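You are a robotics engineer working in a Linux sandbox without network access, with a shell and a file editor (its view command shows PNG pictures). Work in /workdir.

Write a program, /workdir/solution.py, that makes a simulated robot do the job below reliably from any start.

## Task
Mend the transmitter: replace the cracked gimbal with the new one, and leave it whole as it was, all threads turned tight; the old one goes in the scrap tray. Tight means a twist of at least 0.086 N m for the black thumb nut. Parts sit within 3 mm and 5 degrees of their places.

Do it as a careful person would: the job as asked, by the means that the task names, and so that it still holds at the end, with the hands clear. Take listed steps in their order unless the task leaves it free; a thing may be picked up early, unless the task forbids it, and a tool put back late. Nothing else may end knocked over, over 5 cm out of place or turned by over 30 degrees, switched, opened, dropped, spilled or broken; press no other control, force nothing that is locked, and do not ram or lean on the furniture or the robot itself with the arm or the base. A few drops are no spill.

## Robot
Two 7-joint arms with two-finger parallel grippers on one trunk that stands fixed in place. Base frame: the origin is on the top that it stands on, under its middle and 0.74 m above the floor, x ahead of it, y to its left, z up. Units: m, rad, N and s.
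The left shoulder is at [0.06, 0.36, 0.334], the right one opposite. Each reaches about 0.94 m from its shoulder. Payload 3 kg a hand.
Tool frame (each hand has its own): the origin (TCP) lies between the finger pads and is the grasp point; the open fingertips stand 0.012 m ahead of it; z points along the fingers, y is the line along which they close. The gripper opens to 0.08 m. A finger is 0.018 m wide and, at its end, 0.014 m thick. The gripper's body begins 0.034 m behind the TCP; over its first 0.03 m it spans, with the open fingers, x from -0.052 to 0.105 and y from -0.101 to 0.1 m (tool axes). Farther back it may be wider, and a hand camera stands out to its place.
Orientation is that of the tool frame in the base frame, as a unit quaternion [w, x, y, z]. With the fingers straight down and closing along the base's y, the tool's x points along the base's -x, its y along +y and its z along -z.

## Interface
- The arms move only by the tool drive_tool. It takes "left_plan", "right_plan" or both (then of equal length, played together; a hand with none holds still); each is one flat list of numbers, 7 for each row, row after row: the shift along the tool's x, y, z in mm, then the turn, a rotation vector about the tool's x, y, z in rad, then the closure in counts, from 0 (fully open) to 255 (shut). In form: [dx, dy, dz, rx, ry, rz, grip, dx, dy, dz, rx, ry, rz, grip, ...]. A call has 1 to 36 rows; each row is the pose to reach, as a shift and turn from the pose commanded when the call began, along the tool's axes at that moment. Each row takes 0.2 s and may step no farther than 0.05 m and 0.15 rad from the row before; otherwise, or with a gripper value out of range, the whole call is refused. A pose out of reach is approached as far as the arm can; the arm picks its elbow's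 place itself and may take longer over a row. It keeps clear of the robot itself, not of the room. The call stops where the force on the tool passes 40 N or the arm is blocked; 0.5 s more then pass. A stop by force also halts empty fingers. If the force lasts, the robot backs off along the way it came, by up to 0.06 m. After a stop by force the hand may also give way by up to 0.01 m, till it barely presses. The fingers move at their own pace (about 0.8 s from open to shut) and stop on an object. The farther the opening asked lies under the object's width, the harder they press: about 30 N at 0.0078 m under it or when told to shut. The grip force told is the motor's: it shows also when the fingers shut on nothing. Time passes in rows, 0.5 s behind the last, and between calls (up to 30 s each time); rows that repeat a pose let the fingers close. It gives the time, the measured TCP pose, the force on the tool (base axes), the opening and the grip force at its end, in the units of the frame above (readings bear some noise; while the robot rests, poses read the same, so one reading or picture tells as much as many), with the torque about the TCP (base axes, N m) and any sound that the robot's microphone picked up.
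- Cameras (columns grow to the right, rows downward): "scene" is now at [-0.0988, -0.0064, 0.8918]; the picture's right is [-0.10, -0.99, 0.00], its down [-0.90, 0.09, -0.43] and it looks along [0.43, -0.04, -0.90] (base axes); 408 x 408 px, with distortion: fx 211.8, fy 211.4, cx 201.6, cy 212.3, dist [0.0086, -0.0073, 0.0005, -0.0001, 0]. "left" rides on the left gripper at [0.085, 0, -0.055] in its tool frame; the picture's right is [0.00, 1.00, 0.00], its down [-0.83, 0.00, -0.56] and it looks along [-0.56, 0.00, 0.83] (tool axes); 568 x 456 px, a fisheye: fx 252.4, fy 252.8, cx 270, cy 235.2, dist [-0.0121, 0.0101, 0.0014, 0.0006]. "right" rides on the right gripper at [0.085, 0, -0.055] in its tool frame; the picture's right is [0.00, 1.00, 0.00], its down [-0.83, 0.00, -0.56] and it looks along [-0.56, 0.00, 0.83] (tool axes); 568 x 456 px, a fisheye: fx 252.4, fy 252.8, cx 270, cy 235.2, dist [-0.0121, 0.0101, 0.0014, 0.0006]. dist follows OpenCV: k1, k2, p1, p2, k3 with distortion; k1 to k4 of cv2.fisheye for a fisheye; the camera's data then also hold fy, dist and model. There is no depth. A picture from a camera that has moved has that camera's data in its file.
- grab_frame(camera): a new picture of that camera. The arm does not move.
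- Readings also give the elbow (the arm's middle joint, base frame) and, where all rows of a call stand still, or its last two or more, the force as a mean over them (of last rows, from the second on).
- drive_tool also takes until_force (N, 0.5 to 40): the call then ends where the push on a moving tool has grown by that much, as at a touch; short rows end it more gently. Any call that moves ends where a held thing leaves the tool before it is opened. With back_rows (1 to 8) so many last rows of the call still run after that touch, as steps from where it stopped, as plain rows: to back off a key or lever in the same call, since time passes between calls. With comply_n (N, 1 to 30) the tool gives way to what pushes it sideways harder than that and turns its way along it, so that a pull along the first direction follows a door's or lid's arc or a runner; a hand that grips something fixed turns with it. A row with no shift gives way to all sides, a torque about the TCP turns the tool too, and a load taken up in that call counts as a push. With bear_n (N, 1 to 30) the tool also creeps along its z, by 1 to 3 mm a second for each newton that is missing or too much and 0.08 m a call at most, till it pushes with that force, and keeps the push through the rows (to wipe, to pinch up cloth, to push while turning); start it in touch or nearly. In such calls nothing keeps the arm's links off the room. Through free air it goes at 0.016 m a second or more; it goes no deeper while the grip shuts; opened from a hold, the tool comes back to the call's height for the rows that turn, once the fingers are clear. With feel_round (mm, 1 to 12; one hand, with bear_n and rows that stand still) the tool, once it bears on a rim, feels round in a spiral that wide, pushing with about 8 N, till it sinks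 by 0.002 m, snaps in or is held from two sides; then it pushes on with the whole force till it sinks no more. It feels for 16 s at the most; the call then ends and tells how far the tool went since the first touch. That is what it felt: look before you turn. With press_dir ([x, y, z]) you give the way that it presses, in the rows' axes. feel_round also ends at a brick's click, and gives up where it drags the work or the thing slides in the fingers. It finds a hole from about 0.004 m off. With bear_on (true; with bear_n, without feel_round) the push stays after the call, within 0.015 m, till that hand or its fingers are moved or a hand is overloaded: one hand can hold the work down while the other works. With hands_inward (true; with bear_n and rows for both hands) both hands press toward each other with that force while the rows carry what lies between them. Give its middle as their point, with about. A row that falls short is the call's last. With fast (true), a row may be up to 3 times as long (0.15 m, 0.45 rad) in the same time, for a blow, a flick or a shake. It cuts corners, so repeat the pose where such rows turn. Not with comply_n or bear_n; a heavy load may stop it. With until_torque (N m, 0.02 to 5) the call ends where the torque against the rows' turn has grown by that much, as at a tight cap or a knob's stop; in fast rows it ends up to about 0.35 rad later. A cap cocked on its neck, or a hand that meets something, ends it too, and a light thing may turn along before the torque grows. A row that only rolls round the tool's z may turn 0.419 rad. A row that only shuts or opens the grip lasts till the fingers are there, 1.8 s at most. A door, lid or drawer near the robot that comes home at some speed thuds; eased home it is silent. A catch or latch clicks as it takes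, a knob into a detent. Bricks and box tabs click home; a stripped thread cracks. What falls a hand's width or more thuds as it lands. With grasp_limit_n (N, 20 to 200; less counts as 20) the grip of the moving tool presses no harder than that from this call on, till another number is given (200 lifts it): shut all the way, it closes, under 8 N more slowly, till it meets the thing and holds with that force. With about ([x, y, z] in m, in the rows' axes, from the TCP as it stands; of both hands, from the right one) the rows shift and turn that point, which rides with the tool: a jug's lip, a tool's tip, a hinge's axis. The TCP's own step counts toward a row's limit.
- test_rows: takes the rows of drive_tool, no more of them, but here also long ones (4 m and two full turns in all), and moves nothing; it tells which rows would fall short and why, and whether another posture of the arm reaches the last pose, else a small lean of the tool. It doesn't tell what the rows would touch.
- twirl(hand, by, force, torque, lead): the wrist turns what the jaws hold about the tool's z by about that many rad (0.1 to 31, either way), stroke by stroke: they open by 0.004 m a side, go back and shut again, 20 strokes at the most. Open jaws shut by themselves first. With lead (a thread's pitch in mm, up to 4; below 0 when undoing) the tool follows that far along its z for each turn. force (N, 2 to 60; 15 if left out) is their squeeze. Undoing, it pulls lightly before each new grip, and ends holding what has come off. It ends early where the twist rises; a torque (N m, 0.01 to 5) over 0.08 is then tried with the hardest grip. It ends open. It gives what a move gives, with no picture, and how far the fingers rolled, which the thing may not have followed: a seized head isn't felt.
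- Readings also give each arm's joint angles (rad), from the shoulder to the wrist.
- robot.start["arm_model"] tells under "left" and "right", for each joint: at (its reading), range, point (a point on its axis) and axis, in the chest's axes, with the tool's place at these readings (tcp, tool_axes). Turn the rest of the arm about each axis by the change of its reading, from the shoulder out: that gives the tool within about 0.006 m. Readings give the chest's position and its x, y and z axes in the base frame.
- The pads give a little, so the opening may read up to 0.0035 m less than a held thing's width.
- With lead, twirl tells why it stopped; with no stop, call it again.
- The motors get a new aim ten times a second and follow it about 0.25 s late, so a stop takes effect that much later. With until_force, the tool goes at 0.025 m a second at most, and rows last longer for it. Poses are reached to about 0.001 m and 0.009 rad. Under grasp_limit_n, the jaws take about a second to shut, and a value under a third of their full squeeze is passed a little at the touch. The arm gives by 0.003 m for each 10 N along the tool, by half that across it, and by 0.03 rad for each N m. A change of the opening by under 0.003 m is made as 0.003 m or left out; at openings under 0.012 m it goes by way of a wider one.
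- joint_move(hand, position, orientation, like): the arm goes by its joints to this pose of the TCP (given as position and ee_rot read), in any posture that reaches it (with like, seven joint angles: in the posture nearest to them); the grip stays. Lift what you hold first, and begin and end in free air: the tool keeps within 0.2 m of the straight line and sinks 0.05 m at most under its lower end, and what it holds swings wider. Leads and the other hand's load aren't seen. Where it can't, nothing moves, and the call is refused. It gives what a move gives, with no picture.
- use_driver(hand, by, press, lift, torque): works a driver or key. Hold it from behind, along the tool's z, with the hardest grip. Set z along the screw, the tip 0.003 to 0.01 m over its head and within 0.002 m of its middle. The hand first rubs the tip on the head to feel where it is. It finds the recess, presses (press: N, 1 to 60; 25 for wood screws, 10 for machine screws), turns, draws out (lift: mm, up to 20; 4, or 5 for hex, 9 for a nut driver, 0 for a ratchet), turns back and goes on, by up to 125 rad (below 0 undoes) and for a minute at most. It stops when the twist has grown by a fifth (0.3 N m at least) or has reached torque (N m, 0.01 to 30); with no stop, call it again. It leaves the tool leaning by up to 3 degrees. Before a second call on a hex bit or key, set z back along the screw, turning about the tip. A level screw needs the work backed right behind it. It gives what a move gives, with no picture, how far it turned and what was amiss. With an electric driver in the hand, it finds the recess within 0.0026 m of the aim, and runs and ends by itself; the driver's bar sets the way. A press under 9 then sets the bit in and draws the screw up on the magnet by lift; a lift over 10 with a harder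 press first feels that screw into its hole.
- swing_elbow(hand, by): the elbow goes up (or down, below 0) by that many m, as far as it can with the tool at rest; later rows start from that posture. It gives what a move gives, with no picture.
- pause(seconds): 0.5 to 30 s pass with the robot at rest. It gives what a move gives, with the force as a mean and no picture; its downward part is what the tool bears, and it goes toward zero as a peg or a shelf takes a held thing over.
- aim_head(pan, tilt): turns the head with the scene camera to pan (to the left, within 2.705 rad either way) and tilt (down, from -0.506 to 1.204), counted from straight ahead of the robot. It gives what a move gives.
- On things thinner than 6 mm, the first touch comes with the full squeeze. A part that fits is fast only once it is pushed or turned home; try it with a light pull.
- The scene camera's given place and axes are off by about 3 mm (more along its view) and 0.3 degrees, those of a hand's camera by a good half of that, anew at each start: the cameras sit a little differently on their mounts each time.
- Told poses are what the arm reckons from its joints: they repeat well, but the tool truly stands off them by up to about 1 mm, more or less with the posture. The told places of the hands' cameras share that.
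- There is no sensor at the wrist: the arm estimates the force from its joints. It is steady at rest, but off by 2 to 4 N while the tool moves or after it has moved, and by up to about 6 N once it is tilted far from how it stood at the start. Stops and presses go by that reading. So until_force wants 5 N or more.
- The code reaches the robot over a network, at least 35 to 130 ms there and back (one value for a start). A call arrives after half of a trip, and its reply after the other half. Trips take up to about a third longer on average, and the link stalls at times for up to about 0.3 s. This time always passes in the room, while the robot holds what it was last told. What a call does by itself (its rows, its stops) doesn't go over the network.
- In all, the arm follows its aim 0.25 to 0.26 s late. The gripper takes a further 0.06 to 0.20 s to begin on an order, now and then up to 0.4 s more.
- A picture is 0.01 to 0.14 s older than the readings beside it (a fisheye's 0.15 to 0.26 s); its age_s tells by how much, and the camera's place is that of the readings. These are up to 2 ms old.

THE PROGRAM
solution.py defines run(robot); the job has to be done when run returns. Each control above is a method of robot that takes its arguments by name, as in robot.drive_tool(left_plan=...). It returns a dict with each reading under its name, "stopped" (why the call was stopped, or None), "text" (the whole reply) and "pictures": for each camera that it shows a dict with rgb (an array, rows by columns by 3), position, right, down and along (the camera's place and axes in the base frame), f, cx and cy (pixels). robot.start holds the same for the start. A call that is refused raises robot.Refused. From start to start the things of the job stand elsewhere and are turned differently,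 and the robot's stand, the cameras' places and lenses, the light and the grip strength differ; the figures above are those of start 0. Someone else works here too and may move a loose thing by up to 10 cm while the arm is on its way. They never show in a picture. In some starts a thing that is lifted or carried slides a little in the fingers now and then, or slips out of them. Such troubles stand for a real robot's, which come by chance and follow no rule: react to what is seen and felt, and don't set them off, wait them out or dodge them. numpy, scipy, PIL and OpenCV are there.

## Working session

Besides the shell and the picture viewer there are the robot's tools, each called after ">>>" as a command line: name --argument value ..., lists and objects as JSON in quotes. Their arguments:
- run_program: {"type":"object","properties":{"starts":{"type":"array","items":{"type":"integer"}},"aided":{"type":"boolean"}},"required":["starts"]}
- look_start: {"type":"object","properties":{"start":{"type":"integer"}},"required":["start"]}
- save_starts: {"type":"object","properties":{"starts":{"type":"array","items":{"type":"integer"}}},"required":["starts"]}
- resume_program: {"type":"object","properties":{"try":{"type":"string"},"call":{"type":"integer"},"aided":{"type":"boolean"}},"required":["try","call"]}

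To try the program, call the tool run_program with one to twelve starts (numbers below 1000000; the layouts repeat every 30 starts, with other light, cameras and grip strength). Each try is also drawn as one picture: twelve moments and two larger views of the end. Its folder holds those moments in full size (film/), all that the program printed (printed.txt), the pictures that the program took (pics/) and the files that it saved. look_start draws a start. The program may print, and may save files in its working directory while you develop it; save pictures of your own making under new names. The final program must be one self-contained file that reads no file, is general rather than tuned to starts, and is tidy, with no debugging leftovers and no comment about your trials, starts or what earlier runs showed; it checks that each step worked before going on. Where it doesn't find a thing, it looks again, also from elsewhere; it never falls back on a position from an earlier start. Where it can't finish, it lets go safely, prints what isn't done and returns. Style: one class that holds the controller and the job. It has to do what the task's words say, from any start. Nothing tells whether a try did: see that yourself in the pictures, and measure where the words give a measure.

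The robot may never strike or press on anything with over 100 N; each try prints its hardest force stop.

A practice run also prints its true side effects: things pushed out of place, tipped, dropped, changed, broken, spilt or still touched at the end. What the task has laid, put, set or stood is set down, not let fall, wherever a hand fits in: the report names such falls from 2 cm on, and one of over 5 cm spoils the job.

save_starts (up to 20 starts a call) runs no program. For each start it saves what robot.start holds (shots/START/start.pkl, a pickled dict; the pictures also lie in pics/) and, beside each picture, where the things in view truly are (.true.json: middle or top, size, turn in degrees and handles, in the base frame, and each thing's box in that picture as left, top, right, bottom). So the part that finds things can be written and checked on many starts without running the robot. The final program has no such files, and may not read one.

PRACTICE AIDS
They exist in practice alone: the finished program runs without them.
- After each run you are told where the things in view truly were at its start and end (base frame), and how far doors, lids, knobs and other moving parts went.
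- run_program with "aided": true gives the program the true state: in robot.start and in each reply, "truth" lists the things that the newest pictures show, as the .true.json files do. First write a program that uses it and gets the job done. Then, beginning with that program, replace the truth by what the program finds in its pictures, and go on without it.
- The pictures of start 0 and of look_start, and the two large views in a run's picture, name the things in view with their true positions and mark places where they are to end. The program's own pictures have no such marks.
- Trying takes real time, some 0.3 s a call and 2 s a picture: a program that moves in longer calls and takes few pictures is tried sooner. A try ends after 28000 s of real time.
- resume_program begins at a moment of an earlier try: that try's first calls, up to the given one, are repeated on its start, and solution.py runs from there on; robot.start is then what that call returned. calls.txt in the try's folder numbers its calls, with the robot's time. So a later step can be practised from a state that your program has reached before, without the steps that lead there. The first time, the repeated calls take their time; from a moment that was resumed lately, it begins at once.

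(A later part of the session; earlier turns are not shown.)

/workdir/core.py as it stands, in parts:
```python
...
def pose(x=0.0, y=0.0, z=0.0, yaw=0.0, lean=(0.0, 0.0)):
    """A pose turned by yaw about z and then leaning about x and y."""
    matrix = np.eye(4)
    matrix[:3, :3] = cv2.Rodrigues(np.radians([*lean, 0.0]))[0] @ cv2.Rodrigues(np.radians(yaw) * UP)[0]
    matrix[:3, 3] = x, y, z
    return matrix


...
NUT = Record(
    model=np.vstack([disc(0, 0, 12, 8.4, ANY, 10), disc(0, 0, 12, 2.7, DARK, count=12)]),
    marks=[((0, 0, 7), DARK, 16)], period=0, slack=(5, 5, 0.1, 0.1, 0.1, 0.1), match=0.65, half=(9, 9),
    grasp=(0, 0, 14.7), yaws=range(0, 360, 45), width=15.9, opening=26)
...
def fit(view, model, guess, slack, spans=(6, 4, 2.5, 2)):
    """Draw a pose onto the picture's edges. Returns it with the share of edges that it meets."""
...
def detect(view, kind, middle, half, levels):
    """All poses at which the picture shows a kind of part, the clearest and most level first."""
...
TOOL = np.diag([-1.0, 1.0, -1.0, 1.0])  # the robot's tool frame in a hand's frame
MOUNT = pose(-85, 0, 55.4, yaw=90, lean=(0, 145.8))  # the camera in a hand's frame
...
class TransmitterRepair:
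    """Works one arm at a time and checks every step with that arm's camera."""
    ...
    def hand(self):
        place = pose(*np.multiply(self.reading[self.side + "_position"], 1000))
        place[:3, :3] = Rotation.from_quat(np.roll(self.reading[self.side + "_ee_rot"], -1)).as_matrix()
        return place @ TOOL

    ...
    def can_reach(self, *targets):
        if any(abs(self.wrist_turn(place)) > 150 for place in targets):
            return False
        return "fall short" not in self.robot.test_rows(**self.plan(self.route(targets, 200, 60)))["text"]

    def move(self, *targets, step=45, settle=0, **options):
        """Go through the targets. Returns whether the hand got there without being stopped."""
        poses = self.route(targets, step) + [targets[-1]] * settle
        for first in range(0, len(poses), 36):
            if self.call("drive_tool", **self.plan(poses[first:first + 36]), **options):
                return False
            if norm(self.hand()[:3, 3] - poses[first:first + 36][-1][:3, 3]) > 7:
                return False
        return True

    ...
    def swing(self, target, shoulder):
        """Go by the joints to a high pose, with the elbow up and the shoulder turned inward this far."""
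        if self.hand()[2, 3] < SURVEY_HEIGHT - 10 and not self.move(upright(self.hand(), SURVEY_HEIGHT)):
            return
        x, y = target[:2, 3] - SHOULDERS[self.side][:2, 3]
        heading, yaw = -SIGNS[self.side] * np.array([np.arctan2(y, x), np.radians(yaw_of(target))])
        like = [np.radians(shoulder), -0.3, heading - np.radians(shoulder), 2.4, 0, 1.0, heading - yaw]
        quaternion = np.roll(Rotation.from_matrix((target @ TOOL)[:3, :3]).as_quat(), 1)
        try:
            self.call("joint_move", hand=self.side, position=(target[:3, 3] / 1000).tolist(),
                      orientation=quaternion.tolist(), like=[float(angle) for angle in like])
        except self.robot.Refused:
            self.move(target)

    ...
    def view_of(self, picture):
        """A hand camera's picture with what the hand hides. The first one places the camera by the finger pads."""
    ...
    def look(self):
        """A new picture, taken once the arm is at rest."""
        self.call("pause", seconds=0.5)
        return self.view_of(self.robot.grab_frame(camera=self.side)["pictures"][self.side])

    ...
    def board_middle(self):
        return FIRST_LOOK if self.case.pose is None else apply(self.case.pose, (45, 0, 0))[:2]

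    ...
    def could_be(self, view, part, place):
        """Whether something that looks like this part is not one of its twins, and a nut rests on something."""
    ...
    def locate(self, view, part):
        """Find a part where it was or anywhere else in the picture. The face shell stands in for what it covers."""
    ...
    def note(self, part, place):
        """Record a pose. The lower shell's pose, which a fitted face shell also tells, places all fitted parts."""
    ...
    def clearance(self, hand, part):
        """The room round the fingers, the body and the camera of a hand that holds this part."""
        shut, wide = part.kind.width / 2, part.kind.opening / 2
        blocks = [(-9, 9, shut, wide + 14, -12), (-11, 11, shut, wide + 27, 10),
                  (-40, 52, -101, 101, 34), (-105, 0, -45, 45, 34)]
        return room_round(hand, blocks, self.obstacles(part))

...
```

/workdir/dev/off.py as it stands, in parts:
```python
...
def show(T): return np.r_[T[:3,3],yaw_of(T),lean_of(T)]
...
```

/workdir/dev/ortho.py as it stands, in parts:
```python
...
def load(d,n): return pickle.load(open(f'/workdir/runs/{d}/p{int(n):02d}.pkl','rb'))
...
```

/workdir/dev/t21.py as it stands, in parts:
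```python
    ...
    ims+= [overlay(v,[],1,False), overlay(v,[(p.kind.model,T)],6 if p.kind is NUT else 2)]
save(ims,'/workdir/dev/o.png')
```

>>> run_program --starts '[185,215,245,186,187,217,199,188,194,193,200,208]'

```text
start 185: the program ran to its end; ended at 798 s after 449 calls; force stops 0; side effects: none; picture: runs/022_start185/film.png
truly, at the start (base frame, m): new gimbal middle [0.175, -0.222, 0.038], turned 20.0 degrees; right gimbal middle [0.278, -0.066, 0.048], turned -90.0 degrees; gimbal clamp middle [0.278, -0.02, 0.053], turned -90.0 degrees; white face shell middle [0.27, -0.02, 0.05], turned -90.0 degrees; black thumb nut middle [0.226, 0.046, 0.058], turned -90.0 degrees; black thumb nut middle [0.226, -0.086, 0.058], turned -90.0 degrees; cracked gimbal middle [0.278, 0.026, 0.048], turned -90.0 degrees; scrap tray top [0.336, -0.26, 0.014], turned 90.0 degrees; transmitter leaflet middle [0.576, -0.052, 0.133], turned -95.0 degrees; scrap tray middle [0.336, -0.26, 0.024], turned -90.0 degrees; green repair board middle [0.315, -0.02, 0.01], turned -90.0 degrees
truly, at the end (base frame, m): new gimbal middle [0.278, 0.025, 0.048], turned -90.0 degrees; right gimbal middle [0.278, -0.067, 0.048], turned -89.0 degrees; gimbal clamp middle [0.277, -0.021, 0.053], turned -90.0 degrees; white face shell middle [0.27, -0.021, 0.05], turned -90.0 degrees; black thumb nut middle [0.225, 0.045, 0.058], turned 80.0 degrees; black thumb nut middle [0.226, -0.087, 0.058], turned 83.0 degrees; cracked gimbal middle [0.336, -0.259, 0.046], turned -90.0 degrees; scrap tray top [0.336, -0.26, 0.014], turned 90.0 degrees; battery pack leaflet middle [0.553, 0.57, 0.133], turned -90.0 degrees; gold thumb nut middle [0.392,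 0.508, 0.006], turned -90.0 degrees; copper bus plate middle [0.36, 0.577, 0.006], turned -90.0 degrees; gold thumb nut middle [0.342, 0.508, 0.006], turned -90.0 degrees; orange fuse middle [0.397, 0.395, 0.02], turned -90.0 degrees; lithium cell middle [0.379, 0.737, 0.039], turned 90.0 degrees; cell holder middle [0.26, 0.57, 0.055], turned -90.0 degrees; copper bus plate middle [0.36, 0.653, 0.006], turned -90.0 degrees
The transmitter is mended and the cracked gimbal is in the scrap tray.

start 215: the program ran to its end; ended at 765 s after 439 calls; force stops 0; side effects: none; picture: runs/022_start215/film.png
truly, at the start (base frame, m): new gimbal middle [0.175, -0.222, 0.038], turned 20.0 degrees; right gimbal middle [0.278, -0.066, 0.048], turned -90.0 degrees; white face shell middle [0.27, -0.02, 0.05], turned -90.0 degrees; black thumb nut middle [0.226, 0.046, 0.058], turned -90.0 degrees; black thumb nut middle [0.226, -0.086, 0.058], turned -90.0 degrees; cracked gimbal middle [0.278, 0.026, 0.048], turned -90.0 degrees; scrap tray top [0.336, -0.26, 0.014], turned 90.0 degrees; transmitter leaflet middle [0.576, -0.052, 0.133], turned -95.0 degrees; scrap tray middle [0.336, -0.26, 0.024], turned -90.0 degrees; green repair board middle [0.315, -0.02, 0.01], turned -90.0 degrees; transmitter lower shell middle [0.284, -0.02, 0.036], turned -90.0 degrees
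truly, at the end (base frame, m): new gimbal middle [0.278, 0.025, 0.048], turned -90.0 degrees; right gimbal middle [0.277, -0.067, 0.048], turned -90.0 degrees; gimbal clamp middle [0.277, -0.021, 0.053], turned -91.0 degrees; white face shell middle [0.27, -0.02, 0.05], turned -90.0 degrees; black thumb nut middle [0.226, 0.046, 0.058], turned 82.0 degrees; black thumb nut middle [0.225, -0.086, 0.058], turned 18.0 degrees; cracked gimbal middle [0.336, -0.26, 0.046], turned -90.0 degrees; scrap tray top [0.336, -0.26, 0.014], turned 90.0 degrees; battery pack leaflet middle [0.553, 0.57, 0.133], turned -90.0 degrees; gold thumb nut middle [0.392, 0.508, 0.006], turned -90.0 degrees; copper bus plate middle [0.36, 0.577, 0.006], turned -90.0 degrees; gold thumb nut middle [0.342, 0.508, 0.006], turned -90.0 degrees; orange fuse middle [0.397, 0.395, 0.02], turned -90.0 degrees; lithium cell middle [0.379, 0.737, 0.039], turned 90.0 degrees; cell holder middle [0.26, 0.57, 0.055], turned -90.0 degrees; copper bus plate middle [0.36, 0.653, 0.006], turned -90.0 degrees
The transmitter is mended and the cracked gimbal is in the scrap tray.

start 245: the program ran to its end; ended at 769 s after 413 calls; force stops 0; side effects: none; picture: runs/022_start245/film.png
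truly, at the start (base frame, m): new gimbal middle [0.175, -0.222, 0.038], turned 20.0 degrees; right gimbal middle [0.278, -0.066, 0.048], turned -90.0 degrees; gimbal clamp middle [0.278, -0.02, 0.053], turned -90.0 degrees; white face shell middle [0.27, -0.02, 0.05], turned -90.0 degrees; black thumb nut middle [0.226, 0.046, 0.058], turned -90.0 degrees; black thumb nut middle [0.226, -0.086, 0.058], turned -90.0 degrees; cracked gimbal middle [0.278, 0.026, 0.048], turned -90.0 degrees; scrap tray top [0.336, -0.26, 0.014], turned 90.0 degrees; transmitter leaflet middle [0.576, -0.052, 0.133], turned -95.0 degrees; scrap tray middle [0.336, -0.26, 0.024], turned -90.0 degrees; green repair board middle [0.315, -0.02, 0.01], turned -90.0 degrees; transmitter lower shell middle [0.284, -0.02, 0.036], turned -90.0 degrees
truly, at the end (base frame, m): new gimbal middle [0.087, -0.204, 0.032], turned 23.0 degrees; right gimbal middle [0.278, -0.066, 0.048], turned -90.0 degrees; gimbal clamp middle [0.399, 0.095, 0.017], turned -90.0 degrees; white face shell middle [0.295, 0.175, 0.026], turned -90.0 degrees; black thumb nut middle [0.399, -0.111, 0.016], turned 112.0 degrees; black thumb nut middle [0.397, -0.167, 0.016], turned 112.0 degrees; cracked gimbal middle [0.335, -0.26, 0.046], turned -90.0 degrees; scrap tray top [0.336, -0.26, 0.014], turned 90.0 degrees; battery pack leaflet middle [0.553, 0.57, 0.133], turned -90.0 degrees
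Stopped, because the step failed again and again. Not done: fit the new gimbal; fit the gimbal clamp; fit the face shell; tighten the right thumb nut; tighten the left thumb nut; see that the cracked gimbal is still in the scrap tray.

start 186: the program ran to its end; ended at 783 s after 459 calls; force stops 0; side effects: none; picture: runs/022_start186/film.png
truly, at the start (base frame, m): new gimbal middle [0.182, 0.179, 0.042], turned 128.0 degrees; right gimbal middle [0.228, -0.016, 0.048], turned -90.0 degrees; gimbal clamp middle [0.228, 0.03, 0.053], turned -90.0 degrees; white face shell middle [0.22, 0.03, 0.05], turned -90.0 degrees; black thumb nut middle [0.176, 0.096, 0.058], turned -90.0 degrees; black thumb nut middle [0.176, -0.036, 0.058], turned -90.0 degrees; cracked gimbal middle [0.228, 0.076, 0.048], turned -90.0 degrees; scrap tray top [0.286, -0.21, 0.014], turned 90.0 degrees; transmitter leaflet middle [0.533, 0.085, 0.133], turned -94.0 degrees; scrap tray middle [0.286, -0.21, 0.024], turned -90.0 degrees; orange fuse middle [0.347, 0.445, 0.02], turned -90.0 degrees; battery pack leaflet middle [0.503, 0.62, 0.133], turned -90.0 degrees; green repair board middle [0.265, 0.03, 0.01], turned -90.0 degrees; blue pack lid middle [0.277, 0.435, 0.017], turned -90.0 degrees; transmitter lower shell middle [0.234, 0.03, 0.036], turned -90.0 degrees; gold thumb nut middle [0.342, 0.558, 0.006], turned -90.0 degrees
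truly, at the end (base frame, m): new gimbal middle [0.226, 0.075, 0.048], turned -90.0 degrees; right gimbal middle [0.226, -0.017, 0.048], turned -90.0 degrees; gimbal clamp middle [0.226, 0.029, 0.053], turned -90.0 degrees; white face shell middle [0.218, 0.029, 0.05], turned -90.0 degrees; black thumb nut middle [0.175, 0.095, 0.058], turned 81.0 degrees; black thumb nut middle [0.175, -0.037, 0.058], turned 82.0 degrees; cracked gimbal middle [0.285, -0.209, 0.046], turned -90.0 degrees; scrap tray top [0.286, -0.21, 0.014], turned 90.0 degrees; battery pack leaflet middle [0.503, 0.62, 0.133], turned -90.0 degrees; orange fuse middle [0.347, 0.445, 0.02], turned -90.0 degrees; gold thumb nut middle [0.342, 0.558, 0.006], turned -90.0 degrees; gold thumb nut middle [0.292, 0.558, 0.006], turned -90.0 degrees; copper bus plate middle [0.31, 0.627, 0.006], turned -90.0 degrees; blue pack lid middle [0.277, 0.435, 0.017], turned -90.0 degrees; copper bus plate middle [0.31, 0.703, 0.006], turned -90.0 degrees; cell holder middle [0.21, 0.62, 0.055], turned -90.0 degrees
The transmitter is mended and the cracked gimbal is in the scrap tray.

start 187: the program ran to its end; ended at 732 s after 398 calls; force stops 0; side effects: none; picture: runs/022_start187/film.png
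truly, at the start (base frame, m): right gimbal middle [0.278, -0.066, 0.048], turned -90.0 degrees; gimbal clamp middle [0.278, -0.02, 0.053], turned -90.0 degrees; white face shell middle [0.27, -0.02, 0.05], turned -90.0 degrees; black thumb nut middle [0.226, 0.046, 0.058], turned -90.0 degrees; black thumb nut middle [0.226, -0.086, 0.058], turned -90.0 degrees; cracked gimbal middle [0.278, 0.026, 0.048], turned -90.0 degrees; scrap tray top [0.336, -0.26, 0.014], turned 90.0 degrees; transmitter leaflet middle [0.591, 0.018, 0.133], turned -85.0 degrees; scrap tray middle [0.336, -0.26, 0.024], turned -90.0 degrees
truly, at the end (base frame, m): new gimbal middle [0.277, 0.026, 0.048], turned -90.0 degrees; right gimbal middle [0.277, -0.066, 0.048], turned -90.0 degrees; gimbal clamp middle [0.277, -0.02, 0.053], turned -90.0 degrees; white face shell middle [0.269, -0.019, 0.05], turned -90.0 degrees; black thumb nut middle [0.225, 0.046, 0.058], turned 82.0 degrees; black thumb nut middle [0.225, -0.086, 0.058], turned 86.0 degrees; cracked gimbal middle [0.337, -0.259, 0.046], turned -91.0 degrees; scrap tray top [0.336, -0.26, 0.014], turned 90.0 degrees; battery pack leaflet middle [0.553, 0.57, 0.133], turned -90.0 degrees; gold thumb nut middle [0.392, 0.508, 0.006], turned -90.0 degrees; copper bus plate middle [0.36, 0.577, 0.006], turned -90.0 degrees; gold thumb nut middle [0.342, 0.508, 0.006], turned -90.0 degrees; orange fuse middle [0.397, 0.395, 0.02], turned -90.0 degrees; cell holder middle [0.26, 0.57, 0.055], turned -90.0 degrees; copper bus plate middle [0.36, 0.653, 0.006], turned -90.0 degrees; blue pack lid middle [0.327, 0.385, 0.017], turned -90.0 degrees
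The transmitter is mended and the cracked gimbal is in the scrap tray.

start 217: the program ran to its end; ended at 829 s after 494 calls; force stops 0; side effects: none; picture: runs/022_start217/film.png
truly, at the start (base frame, m): new gimbal middle [0.179, -0.198, 0.039], turned 170.0 degrees; right gimbal middle [0.278, -0.066, 0.048], turned -90.0 degrees; gimbal clamp middle [0.278, -0.02, 0.053], turned -90.0 degrees; white face shell middle [0.27, -0.02, 0.05], turned -90.0 degrees; black thumb nut middle [0.226, 0.046, 0.058], turned -90.0 degrees; black thumb nut middle [0.226, -0.086, 0.058], turned -90.0 degrees; cracked gimbal middle [0.278, 0.026, 0.048], turned -90.0 degrees; scrap tray top [0.336, -0.26, 0.014], turned 90.0 degrees; transmitter leaflet middle [0.591, 0.018, 0.133], turned -85.0 degrees; green repair board middle [0.315, -0.02, 0.01], turned -90.0 degrees; scrap tray middle [0.336, -0.26, 0.024], turned -90.0 degrees; transmitter lower shell middle [0.284, -0.02, 0.036], turned -90.0 degrees; orange fuse middle [0.397, 0.395, 0.02], turned -90.0 degrees; blue pack lid middle [0.327, 0.385, 0.017], turned -90.0 degrees
truly, at the end (base frame, m): new gimbal middle [0.277, 0.027, 0.048], turned -90.0 degrees; right gimbal middle [0.277, -0.065, 0.048], turned -90.0 degrees; gimbal clamp middle [0.277, -0.02, 0.053], turned -91.0 degrees; white face shell middle [0.269, -0.018, 0.05], turned -90.0 degrees; black thumb nut middle [0.225, 0.047, 0.058], turned 83.0 degrees; black thumb nut middle [0.225, -0.085, 0.058], turned -162.0 degrees; cracked gimbal middle [0.336, -0.259, 0.046], turned -90.0 degrees; scrap tray top [0.336, -0.26, 0.014], turned 90.0 degrees; battery pack leaflet middle [0.553, 0.57, 0.133], turned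 -90.0 degrees; gold thumb nut middle [0.392, 0.508, 0.006], turned -90.0 degrees; copper bus plate middle [0.36, 0.577, 0.006], turned -90.0 degrees; gold thumb nut middle [0.342, 0.508, 0.006], turned -90.0 degrees; orange fuse middle [0.397, 0.395, 0.02], turned -90.0 degrees; cell holder middle [0.26, 0.57, 0.055], turned -90.0 degrees; copper bus plate middle [0.36, 0.653, 0.006], turned -90.0 degrees; blue pack lid middle [0.327, 0.385, 0.017], turned -90.0 degrees
The transmitter is mended and the cracked gimbal is in the scrap tray.

start 199: the program ran to its end; ended at 793 s after 462 calls; force stops 0; side effects: none; picture: runs/022_start199/film.png
truly, at the start (base frame, m): new gimbal middle [0.151, -0.191, 0.042], turned -54.0 degrees; right gimbal middle [0.228, -0.016, 0.048], turned -90.0 degrees; white face shell middle [0.22, 0.03, 0.05], turned -90.0 degrees; cracked gimbal middle [0.228, 0.076, 0.048], turned -90.0 degrees; scrap tray top [0.286, -0.21, 0.014], turned 90.0 degrees; transmitter leaflet middle [0.548, 0.034, 0.133], turned -95.0 degrees; scrap tray middle [0.286, -0.21, 0.024], turned -90.0 degrees; green repair board middle [0.265, 0.03, 0.01], turned -90.0 degrees; transmitter lower shell middle [0.234, 0.03, 0.036], turned -90.0 degrees
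truly, at the end (base frame, m): new gimbal middle [0.228, 0.076, 0.048], turned -90.0 degrees; right gimbal middle [0.228, -0.017, 0.048], turned -90.0 degrees; gimbal clamp middle [0.228, 0.029, 0.053], turned -90.0 degrees; white face shell middle [0.22, 0.029, 0.05], turned -90.0 degrees; black thumb nut middle [0.176, 0.095, 0.058], turned 82.0 degrees; black thumb nut middle [0.176, -0.037, 0.058], turned 85.0 degrees; cracked gimbal middle [0.287, -0.21, 0.046], turned -91.0 degrees; scrap tray top [0.286, -0.21, 0.014], turned 90.0 degrees; battery pack leaflet middle [0.504, 0.62, 0.133], turned -90.0 degrees; orange fuse middle [0.347, 0.445, 0.02], turned -90.0 degrees; gold thumb nut middle [0.342, 0.558, 0.006], turned -90.0 degrees; gold thumb nut middle [0.292, 0.558, 0.006], turned -90.0 degrees; copper bus plate middle [0.31, 0.627, 0.006], turned -90.0 degrees; blue pack lid middle [0.277, 0.435, 0.017], turned -90.0 degrees; copper bus plate middle [0.31, 0.703, 0.006], turned -90.0 degrees; cell holder middle [0.21, 0.62, 0.055], turned -90.0 degrees
The transmitter is mended and the cracked gimbal is in the scrap tray.

start 188: the program ran to its end; ended at 773 s after 422 calls; force stops 0; side effects: none; picture: runs/022_start188/film.png
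truly, at the start (base frame, m): new gimbal middle [0.216, -0.177, 0.042], turned 25.0 degrees; right gimbal middle [0.278, 0.034, 0.048], turned -90.0 degrees; gimbal clamp middle [0.278, 0.08, 0.053], turned -90.0 degrees; white face shell middle [0.27, 0.08, 0.05], turned -90.0 degrees; black thumb nut middle [0.226, 0.146, 0.058], turned -90.0 degrees; black thumb nut middle [0.226, 0.014, 0.058], turned -90.0 degrees; cracked gimbal middle [0.278, 0.126, 0.048], turned -90.0 degrees; scrap tray top [0.336, -0.16, 0.014], turned 90.0 degrees; transmitter leaflet middle [0.591, 0.079, 0.133], turned -90.0 degrees; scrap tray middle [0.336, -0.16, 0.024], turned -90.0 degrees; orange fuse middle [0.397, 0.495, 0.02], turned -90.0 degrees; battery pack leaflet middle [0.553, 0.67, 0.133], turned -90.0 degrees; blue pack lid middle [0.327, 0.485, 0.017], turned -90.0 degrees; gold thumb nut middle [0.392, 0.608, 0.006], turned -90.0 degrees; green repair board middle [0.315, 0.08, 0.01], turned -90.0 degrees
truly, at the end (base frame, m): new gimbal middle [0.278, 0.126, 0.048], turned -90.0 degrees; right gimbal middle [0.278, 0.034, 0.048], turned -90.0 degrees; gimbal clamp middle [0.278, 0.08, 0.053], turned -90.0 degrees; white face shell middle [0.27, 0.081, 0.05], turned -90.0 degrees; black thumb nut middle [0.226, 0.147, 0.058], turned 81.0 degrees; black thumb nut middle [0.226, 0.015, 0.058], turned 67.0 degrees; cracked gimbal middle [0.336, -0.161, 0.046], turned -90.0 degrees; scrap tray top [0.336, -0.16, 0.014], turned 90.0 degrees; battery pack leaflet middle [0.553, 0.67, 0.133], turned -90.0 degrees; orange fuse middle [0.397, 0.495, 0.02], turned -90.0 degrees; gold thumb nut middle [0.392, 0.608, 0.006], turned -90.0 degrees; blue pack lid middle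 [0.327, 0.485, 0.017], turned -90.0 degrees; gold thumb nut middle [0.342, 0.608, 0.006], turned -90.0 degrees; copper bus plate middle [0.36, 0.677, 0.006], turned -90.0 degrees; cell holder middle [0.26, 0.67, 0.055], turned -90.0 degrees; grey cell spacer middle [0.24, 0.485, 0.01], turned -90.0 degrees
The transmitter is mended and the cracked gimbal is in the scrap tray.

start 194: the program ran to its end; ended at 734 s after 395 calls; force stops 0; side effects: none; picture: runs/022_start194/film.png
truly, at the start (base frame, m): new gimbal middle [0.231, -0.116, 0.042], turned 101.0 degrees; right gimbal middle [0.278, 0.034, 0.048], turned -90.0 degrees; gimbal clamp middle [0.278, 0.08, 0.053], turned -90.0 degrees; white face shell middle [0.27, 0.08, 0.05], turned -90.0 degrees; black thumb nut middle [0.226, 0.146, 0.058], turned -90.0 degrees; black thumb nut middle [0.226, 0.014, 0.058], turned -90.0 degrees; cracked gimbal middle [0.278, 0.126, 0.048], turned -90.0 degrees; scrap tray top [0.336, -0.16, 0.014], turned 90.0 degrees; transmitter leaflet middle [0.603, 0.055, 0.133], turned -92.0 degrees; scrap tray middle [0.336, -0.16, 0.024], turned -90.0 degrees; green repair board middle [0.315, 0.08, 0.01], turned -90.0 degrees; transmitter lower shell middle [0.284, 0.08, 0.036], turned -90.0 degrees; orange fuse middle [0.397, 0.495, 0.02], turned -90.0 degrees; blue pack lid middle [0.327, 0.485, 0.017], turned -90.0 degrees
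truly, at the end (base frame, m): new gimbal middle [0.277, 0.125, 0.048], turned -90.0 degrees; right gimbal middle [0.277, 0.033, 0.048], turned -90.0 degrees; gimbal clamp middle [0.277, 0.079, 0.053], turned -90.0 degrees; white face shell middle [0.269, 0.079, 0.05], turned -90.0 degrees; black thumb nut middle [0.225, 0.145, 0.058], turned 83.0 degrees; black thumb nut middle [0.225, 0.013, 0.058], turned 83.0 degrees; cracked gimbal middle [0.336, -0.161, 0.046], turned -90.0 degrees; scrap tray top [0.336, -0.16, 0.014], turned 90.0 degrees; battery pack leaflet middle [0.554, 0.67, 0.133], turned -90.0 degrees; orange fuse middle [0.397, 0.495, 0.02], turned -90.0 degrees; gold thumb nut middle [0.392, 0.608, 0.006], turned -90.0 degrees; blue pack lid middle [0.327, 0.485, 0.017], turned -90.0 degrees; gold thumb nut middle [0.342, 0.608, 0.006], turned -90.0 degrees; copper bus plate middle [0.36, 0.677, 0.006], turned -90.0 degrees; cell holder middle [0.26, 0.67, 0.055], turned -90.0 degrees; grey cell spacer middle [0.24, 0.485, 0.01], turned -90.0 degrees
The transmitter is mended and the cracked gimbal is in the scrap tray.

start 193: the program ran to its end; ended at 774 s after 470 calls; force stops 0; side effects: none; picture: runs/022_start193/film.png
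truly, at the start (base frame, m): new gimbal middle [0.155, -0.038, 0.042], turned -102.0 degrees; right gimbal middle [0.228, 0.084, 0.048], turned -90.0 degrees; gimbal clamp middle [0.228, 0.13, 0.053], turned -90.0 degrees; white face shell middle [0.22, 0.13, 0.05], turned -90.0 degrees; black thumb nut middle [0.176, 0.196, 0.058], turned -90.0 degrees; black thumb nut middle [0.176, 0.064, 0.058], turned -90.0 degrees; cracked gimbal middle [0.228, 0.176, 0.048], turned -90.0 degrees; scrap tray top [0.286, -0.11, 0.014], turned 90.0 degrees; transmitter leaflet middle [0.527, 0.068, 0.133], turned -83.0 degrees; orange fuse middle [0.347, 0.545, 0.02], turned -90.0 degrees; battery pack leaflet middle [0.503, 0.72, 0.133], turned -90.0 degrees; blue pack lid middle [0.277, 0.535, 0.017], turned -90.0 degrees; gold thumb nut middle [0.342, 0.658, 0.006], turned -90.0 degrees; gold thumb nut middle [0.292, 0.658, 0.006], turned -90.0 degrees; grey cell spacer middle [0.19, 0.535, 0.01], turned -90.0 degrees; copper bus plate middle [0.31, 0.727, 0.006], turned -90.0 degrees
truly, at the end (base frame, m): new gimbal middle [0.228, 0.177, 0.048], turned -90.0 degrees; right gimbal middle [0.227, 0.086, 0.048], turned -90.0 degrees; gimbal clamp middle [0.227, 0.132, 0.053], turned -91.0 degrees; white face shell middle [0.219, 0.132, 0.05], turned -90.0 degrees; black thumb nut middle [0.176, 0.197, 0.058], turned 63.0 degrees; black thumb nut middle [0.175, 0.065, 0.058], turned 85.0 degrees; cracked gimbal middle [0.287, -0.11, 0.046], turned -90.0 degrees; scrap tray top [0.286, -0.11, 0.014], turned 90.0 degrees; battery pack leaflet middle [0.503, 0.72, 0.133], turned -90.0 degrees; orange fuse middle [0.347, 0.545, 0.02], turned -90.0 degrees; blue pack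 lid middle [0.277, 0.535, 0.017], turned -90.0 degrees; gold thumb nut middle [0.342, 0.658, 0.006], turned -90.0 degrees; gold thumb nut middle [0.292, 0.658, 0.006], turned -90.0 degrees; copper bus plate middle [0.31, 0.727, 0.006], turned -90.0 degrees; grey cell spacer middle [0.19, 0.535, 0.01], turned -90.0 degrees; orange t-shirt middle [0.133, -0.622, 0.04], its own corners (two of the hem, then the upper outer ends) [[0.143, -0.504, 0.002], [0.152, -0.633, 0.002], [0.03, -0.521, 0.002], [0.204, -0.549, 0.001]], the middle of its top edge [0.11, -0.756, 0.005], 13% lying open
The transmitter is mended and the cracked gimbal is in the scrap tray.

start 200: the program ran to its end; ended at 635 s after 369 calls; force stops 0; side effects: none; picture: runs/022_start200/film.png
truly, at the start (base frame, m): new gimbal middle [0.224, -0.133, 0.042], turned -165.0 degrees; right gimbal middle [0.278, 0.034, 0.048], turned -90.0 degrees; white face shell middle [0.27, 0.08, 0.05], turned -90.0 degrees; cracked gimbal middle [0.278, 0.126, 0.048], turned -90.0 degrees; scrap tray top [0.336, -0.16, 0.014], turned 90.0 degrees; transmitter leaflet middle [0.578, 0.002, 0.133], turned -92.0 degrees; orange fuse middle [0.397, 0.495, 0.02], turned -90.0 degrees; blue pack lid middle [0.327, 0.485, 0.017], turned -90.0 degrees; scrap tray middle [0.336, -0.16, 0.024], turned -90.0 degrees; battery pack leaflet middle [0.554, 0.67, 0.133], turned -90.0 degrees; green repair board middle [0.315, 0.08, 0.01], turned -90.0 degrees; gold thumb nut middle [0.392, 0.608, 0.006], turned -90.0 degrees
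truly, at the end (base frame, m): new gimbal middle [0.277, 0.125, 0.048], turned -90.0 degrees; right gimbal middle [0.277, 0.034, 0.048], turned -90.0 degrees; gimbal clamp middle [0.277, 0.08, 0.053], turned -90.0 degrees; white face shell middle [0.268, 0.08, 0.05], turned -90.0 degrees; black thumb nut middle [0.407, 0.044, 0.016], turned 83.0 degrees; black thumb nut middle [0.225, 0.013, 0.058], turned 85.0 degrees; cracked gimbal middle [0.337, -0.161, 0.046], turned -89.0 degrees; scrap tray top [0.336, -0.16, 0.014], turned 90.0 degrees; battery pack leaflet middle [0.554, 0.67, 0.133], turned -90.0 degrees; orange fuse middle [0.397, 0.495, 0.02], turned -90.0 degrees; gold thumb nut middle [0.392, 0.608, 0.006], turned -90.0 degrees; blue pack lid middle [0.327, 0.485, 0.017], turned -90.0 degrees; gold thumb nut middle [0.342, 0.608, 0.006], turned -90.0 degrees; copper bus plate middle [0.36, 0.677, 0.006], turned -90.0 degrees; cell holder middle [0.26, 0.67, 0.055], turned -90.0 degrees; grey cell spacer middle [0.24, 0.485, 0.01], turned -90.0 degrees
Stopped, because the left thumb nut is out of reach. Not done: tighten the left thumb nut; see that the cracked gimbal is still in the scrap tray.

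start 208: the program ran to its end; ended at 777 s after 471 calls; force stops 0; side effects: none; picture: runs/022_start208/film.png
truly, at the start (base frame, m): new gimbal middle [0.224, -0.034, 0.042], turned -127.0 degrees; right gimbal middle [0.278, 0.134, 0.048], turned -90.0 degrees; gimbal clamp middle [0.278, 0.18, 0.053], turned -90.0 degrees; white face shell middle [0.27, 0.18, 0.05], turned -90.0 degrees; black thumb nut middle [0.226, 0.246, 0.058], turned -90.0 degrees; black thumb nut middle [0.226, 0.114, 0.058], turned -90.0 degrees; cracked gimbal middle [0.278, 0.226, 0.048], turned -90.0 degrees; scrap tray top [0.336, -0.06, 0.014], turned 90.0 degrees; transmitter leaflet middle [0.584, 0.073, 0.133], turned -94.0 degrees; orange fuse middle [0.397, 0.595, 0.02], turned -90.0 degrees; blue pack lid middle [0.327, 0.585, 0.017], turned -90.0 degrees; battery pack leaflet middle [0.553, 0.77, 0.133], turned -90.0 degrees; gold thumb nut middle [0.392, 0.708, 0.006], turned -90.0 degrees; gold thumb nut middle [0.342, 0.708, 0.006], turned -90.0 degrees; grey cell spacer middle [0.24, 0.585, 0.01], turned -90.0 degrees; scrap tray middle [0.336, -0.06, 0.024], turned -90.0 degrees
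truly, at the end (base frame, m): new gimbal middle [0.277, 0.227, 0.048], turned -90.0 degrees; right gimbal middle [0.277, 0.135, 0.048], turned -90.0 degrees; gimbal clamp middle [0.276, 0.181, 0.053], turned -90.0 degrees; white face shell middle [0.268, 0.18, 0.05], turned -90.0 degrees; black thumb nut middle [0.225, 0.246, 0.058], turned 77.0 degrees; black thumb nut middle [0.225, 0.114, 0.058], turned 85.0 degrees; cracked gimbal middle [0.336, -0.061, 0.046], turned -90.0 degrees; scrap tray top [0.336, -0.06, 0.014], turned 90.0 degrees; orange fuse middle [0.397, 0.595, 0.02], turned -90.0 degrees; blue pack lid middle [0.327, 0.585, 0.017], turned -90.0 degrees; battery pack leaflet middle [0.553, 0.77, 0.133], turned -90.0 degrees; gold thumb nut middle [0.392, 0.708, 0.006], turned -90.0 degrees; gold thumb nut middle [0.342, 0.708, 0.006], turned -90.0 degrees; orange t-shirt middle [0.183, -0.572, 0.04], its own corners (two of the hem, then the upper outer ends) [[0.193, -0.454, 0.002], [0.202, -0.583, 0.002], [0.08, -0.471, 0.002], [0.254, -0.499, 0.001]], the middle of its top edge [0.16, -0.706, 0.005], 13% lying open; grey cell spacer middle [0.24, 0.585, 0.01], turned -90.0 degrees; copper bus plate middle [0.36, 0.777, 0.006], turned -90.0 degrees
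The transmitter is mended and the cracked gimbal is in the scrap tray.
```

```bash
cd /workdir && cat > dev/sheet.py <<'EOF'
"""sheet.py run_dir first last [cols] : contact sheet of a clean run's pictures -> dev/o.png"""
import cv2,glob,numpy as np,json,sys
d,a,b=sys.argv[1],int(sys.argv[2]),int(sys.argv[3]); n=int(sys.argv[4]) if len(sys.argv)>4 else 4; T=[]
for f in sorted(glob.glob(f'/workdir/runs/{d}/pics/*.png')):
    k=int(f.split('/')[-1].split('_')[0])
    if a<=k<=b and k:
        p=json.load(open(f[:-3]+'json'))['position']; im=cv2.resize(cv2.imread(f)[::-1,::-1],(340,273),interpolation=cv2.INTER_AREA)
        cv2.putText(im,f.split('/')[-1][:5]+' '+str([round(1000*v) for v in p]),(5,16),0,0.5,(0,0,255),2); T.append(im)
T+=[0*T[0]]*(-len(T)%n)
cv2.imwrite('/workdir/dev/o.png',np.vstack([np.hstack(T[i:i+n]) for i in range(0,len(T),n)]))
EOF
cat > dev/pl.py <<'EOF'
import glob,json,sys,numpy as np
for f in sorted(glob.glob(f'/workdir/runs/{sys.argv[1]}/pics/*.json')):
    if int(f.split('/')[-1].split('_')[0])>=int(sys.argv[2]):
        c=json.load(open(f)); print(f.split('/')[-1][:5],*[round(1000*v) for v in c['position']],'y%d'%np.degrees(np.arctan2(c['along'][1],c['along'][0])),end=' | ')
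print()
EOF
python dev/pl.py 022_start245 215; awk '$2>325 && $2<440' runs/022_start245/calls.txt | tr '\n' ';' | sed 's/ s / /g; s/drive_tool/d/g; s/test_rows/t/g; s/grab_frame/G/g; s/pause/p/g; s/joint_move/J/g'; echo; echo; python dev/pl.py 022_start200 385; tail -22 runs/022_start200/calls.txt | tr '\n' ';' | sed 's/ s / /g; s/drive_tool/d/g; s/test_rows/t/g; s/grab_frame/G/g; s/pause/p/g; s/joint_move/J/g'; python dev/sheet.py 022_start200 395 500
```

```text
220_l 334 -176 180 y-89 | 223_l 229 -20 333 y0 | 241_l 251 -195 182 y-153 | 245_l 231 -22 334 y0 | 248_l 250 -151 333 y0 | 252_l 249 108 334 y0 | 255_l 310 -21 334 y0 | 258_l 190 -81 334 y0 | 262_l 289 -271 334 y0 | 265_l 331 228 336 y0 | 269_l 276 110 180 y-89 | 272_l 265 51 174 y-67 | 277_l 230 -20 334 y0 | 280_l 250 -152 333 y0 | 283_l 250 109 335 y0 | 287_l 310 -22 334 y0 | 290_l 190 -81 334 y0 | 293_l 291 -271 333 y0 | 297_l 329 229 332 y0 | 301_l 277 109 179 y-88 | 304_l 268 44 182 y-66 | 308_l 229 -21 334 y0 | 311_l 251 -151 334 y0 | 315_l 250 109 335 y0 | 318_l 310 -21 333 y0 | 321_l 190 -81 334 y0 | 324_l 290 -272 335 y0 | 328_l 333 228 335 y0 | 332_l 278 110 179 y-89 | 335_l 269 43 182 y-67 | 339_l 229 -21 334 y0 | 342_l 250 -151 334 y0 | 346_l 250 109 333 y0 | 349_l 310 -21 334 y0 | 352_l 191 -81 334 y0 | 355_l 290 -271 334 y0 | 359_l 329 229 336 y0 | 363_l 276 110 180 y-89 | 366_l 292 38 184 y-100 | 370_l 230 -21 334 y0 | 374_l 250 -150 334 y0 | 378_l 248 109 334 y0 | 381_l 310 -21 334 y0 | 384_l 190 -82 334 y0 | 387_l 290 -271 334 y0 | 391_l 329 229 333 y0 | 395_l 278 109 179 y-89 | 398_l 301 40 178 y-112 | 402_l 230 -21 334 y0 | 405_l 249 -151 333 y0 | 408_l 251 109 334 y0 | 412_l 310 -21 334 y0 | 415_l 191 -81 335 y0 | 418_l 291 -270 333 y0 | 421_l 331 228 335 y0 | 425_l 278 110 180 y-89 | 428_l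 306 40 177 y-115 | 433_l 229 -20 334 y0 | 436_l 250 -151 334 y0 | 439_l 250 109 334 y0 | 442_l 311 -22 334 y0 | 445_l 191 -82 335 y0 | 449_l 291 -272 334 y0 | 452_l 329 228 333 y0 | 456_l 278 110 179 y-88 | 459_l 308 40 176 y-118 | 
184 325.7 p;185 325.8 G;186 329.3 d;187 330.4 p;188 330.4 G;189 330.6 t;190 330.7 t;191 330.8 t;192 330.9 t;193 331.0 t;194 331.1 t;195 331.2 t;196 331.3 t;197 331.4 t;198 331.5 t;199 331.5 t;200 331.6 t;201 332.9 t;202 332.9 t;203 338.3 d;204 339.4 p;205 339.5 G;206 340.7 d;207 346.1 d;208 347.2 p;209 347.3 G;210 353.1 d;211 354.2 p;212 354.3 G;213 361.0 d;214 362.1 p;215 362.1 G;216 367.4 d;217 368.5 p;218 368.6 G;219 374.3 d;220 375.4 p;221 375.5 G;222 381.0 d;223 382.1 p;224 382.1 G;225 390.2 d;226 391.2 p;227 391.3 G;228 393.1 t;229 396.3 d;230 397.4 p;231 397.5 G;232 398.9 d;233 400.0 p;234 400.1 G;235 401.3 d;236 404.7 d;237 405.8 p;238 405.9 G;239 411.7 d;240 412.8 p;241 412.9 G;242 419.6 d;243 420.7 p;244 420.8 G;245 426.4 d;246 427.5 p;247 427.6 G;248 433.1 d;249 434.2 p;250 434.3 G;

394_r 250 -68 180 y106 | 397_r 229 79 335 y0 | 401_r 311 -12 181 y0 | 404_r 312 -12 109 y0 | 408_r 229 80 335 y0 | 416_l 228 80 334 y0 | 
348 604.0 G;349 604.2 t;350 606.0 d;351 607.1 p;352 607.2 G;353 611.1 d;354 612.2 p;355 612.3 G;356 614.2 d;357 616.0 d;358 617.1 p;359 617.2 G;360 619.0 d;361 622.6 d;362 624.4 J;363 626.3 J;364 628.1 d;365 629.2 p;366 629.4 G;367 630.5 d;368 633.5 d;369 634.7 J;
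```

View /workdir/dev/o.png

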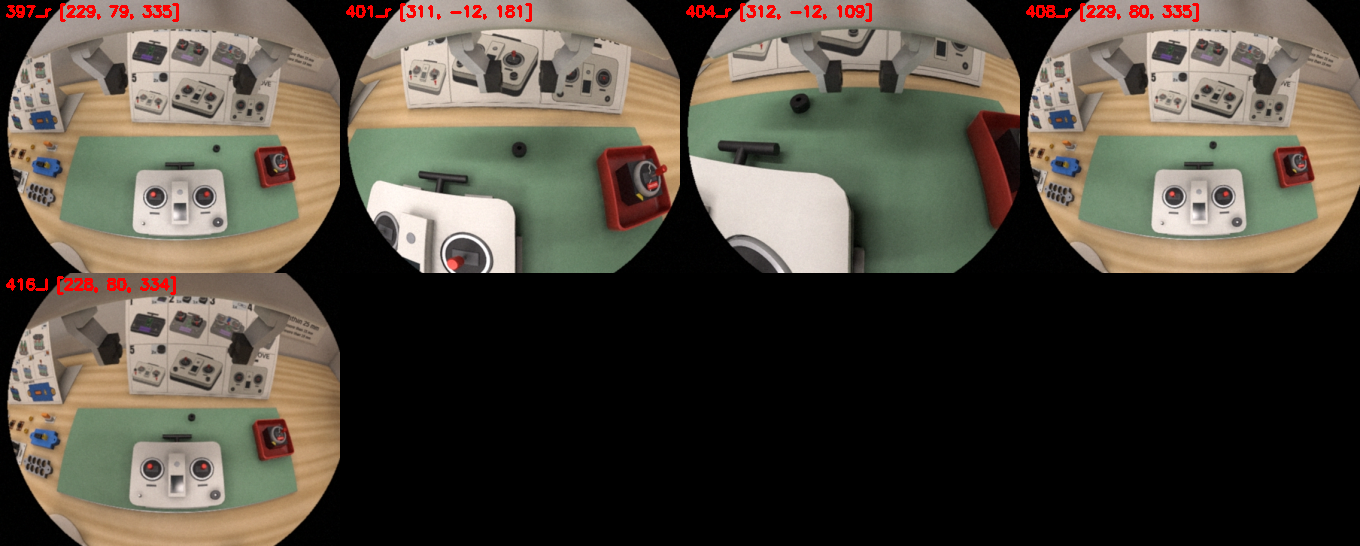

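```bash
cd /workdir/dev && cat >> off.py <<'EOF'
def cview(j,d,k,gap=0.08):
    """view of picture number k of a clean (hook-free) run, for job j"""
    f=glob.glob(f'/workdir/runs/{d}/pics/{k:03d}_*.json')[0]; c=json.load(open(f)); c['rgb']=cv2.imread(f[:-4]+'png')[...,::-1]
    eye=np.eye(4); eye[:3,:3]=Rotation.from_matrix(np.transpose([c['right'],c['down'],c['along']])).as_matrix(); eye[:3,3]=np.array(c['position'])*1000
    hand=eye@inv(MOUNT); j.side='left' if 'left' in f else 'right'
    j.reading={j.side+'_position':hand[:3,3]/1000,j.side+'_ee_rot':np.roll(Rotation.from_matrix((hand@TOOL)[:3,:3]).as_quat(),1),j.side+'_finger_gap':gap,j.side+'_joint angles':[0]*7}
    return j.view_of(c)
EOF
cat > t33.py <<'EOF'
from off import *
j=TransmitterRepair(Record(start=None)); j.new.seat=j.old.seat; j.new.fitted=True; j.old.fitted=False; j.nuts[1].fitted=False
for k in (397,408):
    v=cview(j,'022_start200',k)
    for p in (j.case,j.tray,j.old,j.nuts[1]): print(k,p.name,j.locate(v,p),show(p.pose))
    for T in detect(v,NUT,j.board_middle()-(35,0),(175,360),j.case.pose[2,3]+np.array([0,-10,4,19,42]))[:12]:
        if j.could_be(v,j.nuts[1],T): print('   ',show(inv(j.case.pose)@T)[:3],'%.2f'%fit(v,NUT.model,T,NUT.slack)[1])
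    print([round(j.clearance(j.nuts[1].pose@pose(*NUT.grasp,y),j.nuts[1])) for y in NUT.yaws])
EOF
python t33.py; python sheet.py 022_start245 223 272
```

```text
Traceback (most recent call last):
  File "/workdir/dev/t33.py", line 5, in <module>
    for p in (j.case,j.tray,j.old,j.nuts[1]): print(k,p.name,j.locate(v,p),show(p.pose))
                                                                           ~~~~^^^^^^^^
  File "/workdir/dev/off.py", line 24, in show
    def show(T): return np.r_[T[:3,3],yaw_of(T),lean_of(T)]
                              ~^^^^^^
TypeError: 'NoneType' object is not subscriptable
```

```bash
cd /workdir/dev && sed -i 's/,show(p.pose))/,p.pose is not None and show(p.pose))/; s/j.new.seat=j.old.seat; j.new.fitted=True/j.new.seat=j.old.seat; j.new.fitted=True; j.old.pose=pose(337,-161,14)/' t33.py && python t33.py
```

```text
397 lower shell False False
397 scrap tray False False
397 cracked gimbal True [ 337.2 -164.7   13.2    0.3   -0.6    0.2]Traceback (most recent call last):
  File "/workdir/dev/t33.py", line 5, in <module>
    for p in (j.case,j.tray,j.old,j.nuts[1]): print(k,p.name,j.locate(v,p),p.pose is not None and show(p.pose))
                                                             ~~~~~~~~^^^^^
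  File "/workdir/core.py", line 515, in locate
    if self.could_be(view, part, place):
       ~~~~~~~~~~~~~^^^^^^^^^^^^^^^^^^^
  File "/workdir/core.py", line 486, in could_be
    if part.kind is NUT and abs(place[2, 3] - self.floor_under(place)) > 3:
                                              ~~~~~~~~~~~~~~~~^^^^^^^
  File "/workdir/core.py", line 478, in floor_under
    for floor, half in ((self.shell.pose @ pose(z=18), SHELL.half), (self.tray.pose @ pose(z=4), TRAY.half),
                         ~~~~~~~~~~~~~~~~^~~~~~~~~~~~
ValueError: matmul: Input operand 0 does not have enough dimensions (has 0, gufunc core with signature (n?,k),(k,m?)->(n?,m?) requires 1)
```

View /workdir/dev/o.png

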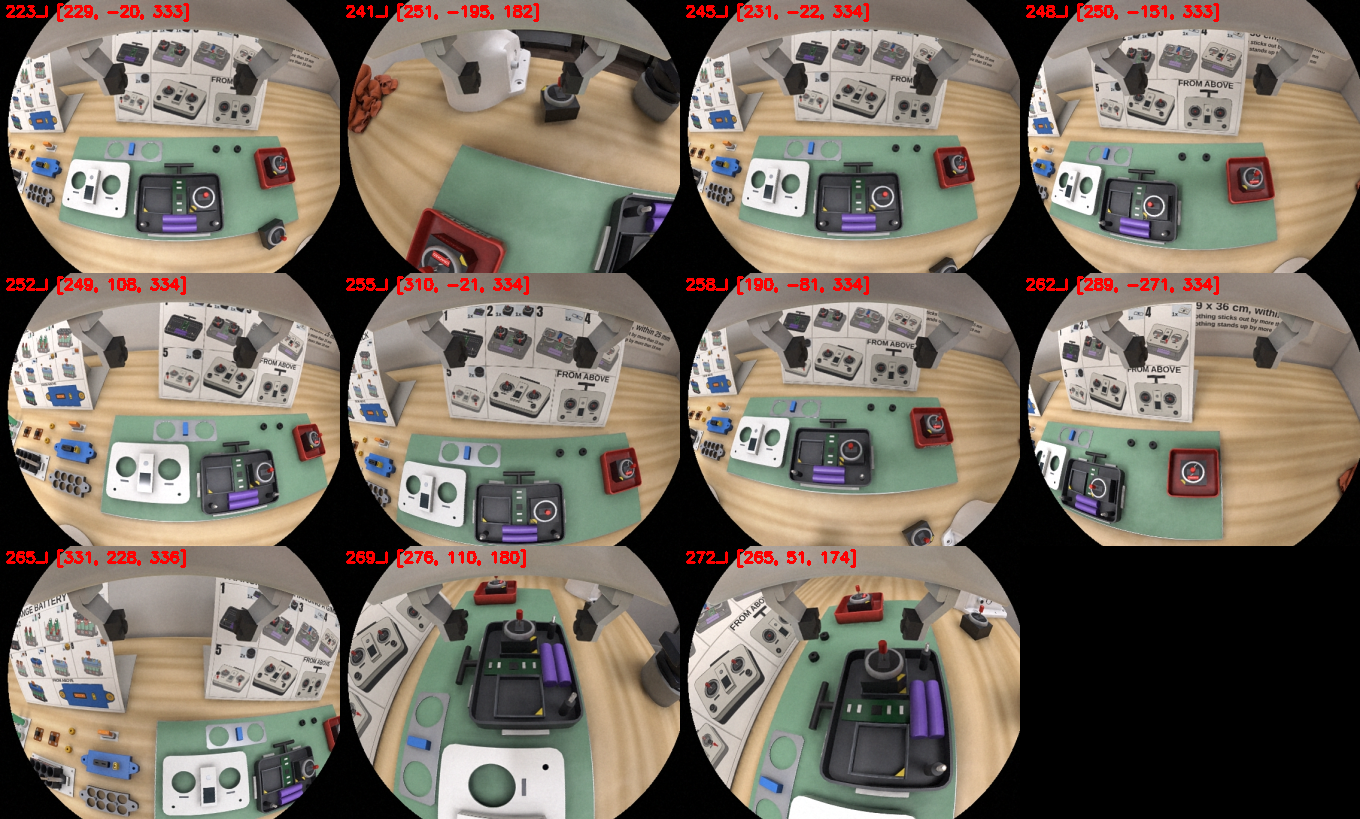

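```bash
cd /workdir/dev && cat > t33.py <<'EOF'
from off import *
j=TransmitterRepair(Record(start=None)); j.new.seat=j.old.seat; j.new.fitted=True; j.old.fitted=False; j.nuts[1].fitted=False
for f in sorted(glob.glob('../runs/022_start200/pics/*right.json'))[:2]:
    k=int(f.split('/')[-1][:3]); v=cview(j,'022_start200',k); print(k,{s:show(m@inv(MOUNT)) for s,m in j.mounts.items()},v.clear.mean(),j.locate(v,j.case),j.locate(v,j.tray))
j.note(j.shell,pose(268,80,34.4)); j.old.pose=pose(337,-161,14); j.tray.pose=pose(336,-160,10.4)
for k in (397,408):
    v=cview(j,'022_start200',k)
    for p in (j.case,j.tray,j.old,j.nuts[1]): print(k,p.name,j.locate(v,p),p.pose is not None and show(p.pose))
    for T in detect(v,NUT,j.board_middle()-(35,0),(175,360),j.case.pose[2,3]+np.array([0,-10,4,19,42])):
        if j.could_be(v,j.nuts[1],T): print('   ',show(inv(j.case.pose)@T)[:3],'%.2f'%fit(v,NUT.model,T,NUT.slack)[1])
    print([round(j.clearance(j.nuts[1].pose@pose(*NUT.grasp,y),j.nuts[1])) for y in NUT.yaws])
print([round(j.clearance(pose(407,44,10.4)@pose(*NUT.grasp,y),j.nuts[1])) for y in NUT.yaws])
EOF
python t33.py
```

```text
0 {'left': array([ 1.1, -1.9, -2.5,  0. , -0. , -0. ])} 0.69332993 False False
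10 {'left': array([ 1.1, -1.9, -2.5,  0. , -0. , -0. ]), 'right': array([ 0.9,  1.9,  0.6, -0. ,  0. , -0. ])} 0.6788285 True True
397 lower shell True [268.5  78.6  10.6   0.1   0.    0. ]
397 scrap tray True [ 336.6 -159.9   10.4    0.2   -0.     0. ]
397 cracked gimbal True [ 337.4 -164.7   13.2    0.3   -0.7    0.2]
397 left thumb nut True [396.8 -11.2  10.6   0.   -0.   -0. ]
    [128.  -90.1  -0. ] 0.91
    [  86.7 -260.3    4. ] 0.72
[6, -19, -24, -19, -26, -19, -24, -19]
408 lower shell True [268.4  78.6  10.5   0.1   0.    0. ]
408 scrap tray True [ 336.3 -160.    10.3    0.2   -0.     0. ]
408 cracked gimbal True [ 337.4 -164.9   13.    -0.1   -0.9    0.4]
408 left thumb nut True [406.9  43.4  10.5   0.    0.    0. ]
    [138.5 -35.4  -0. ] 0.90
    [  87.4 -260.9    4. ] 0.70
[-6, -26, -29, -26, -32, -23, -28, -26]
[-6, -26, -29, -26, -33, -23, -29, -26]
```

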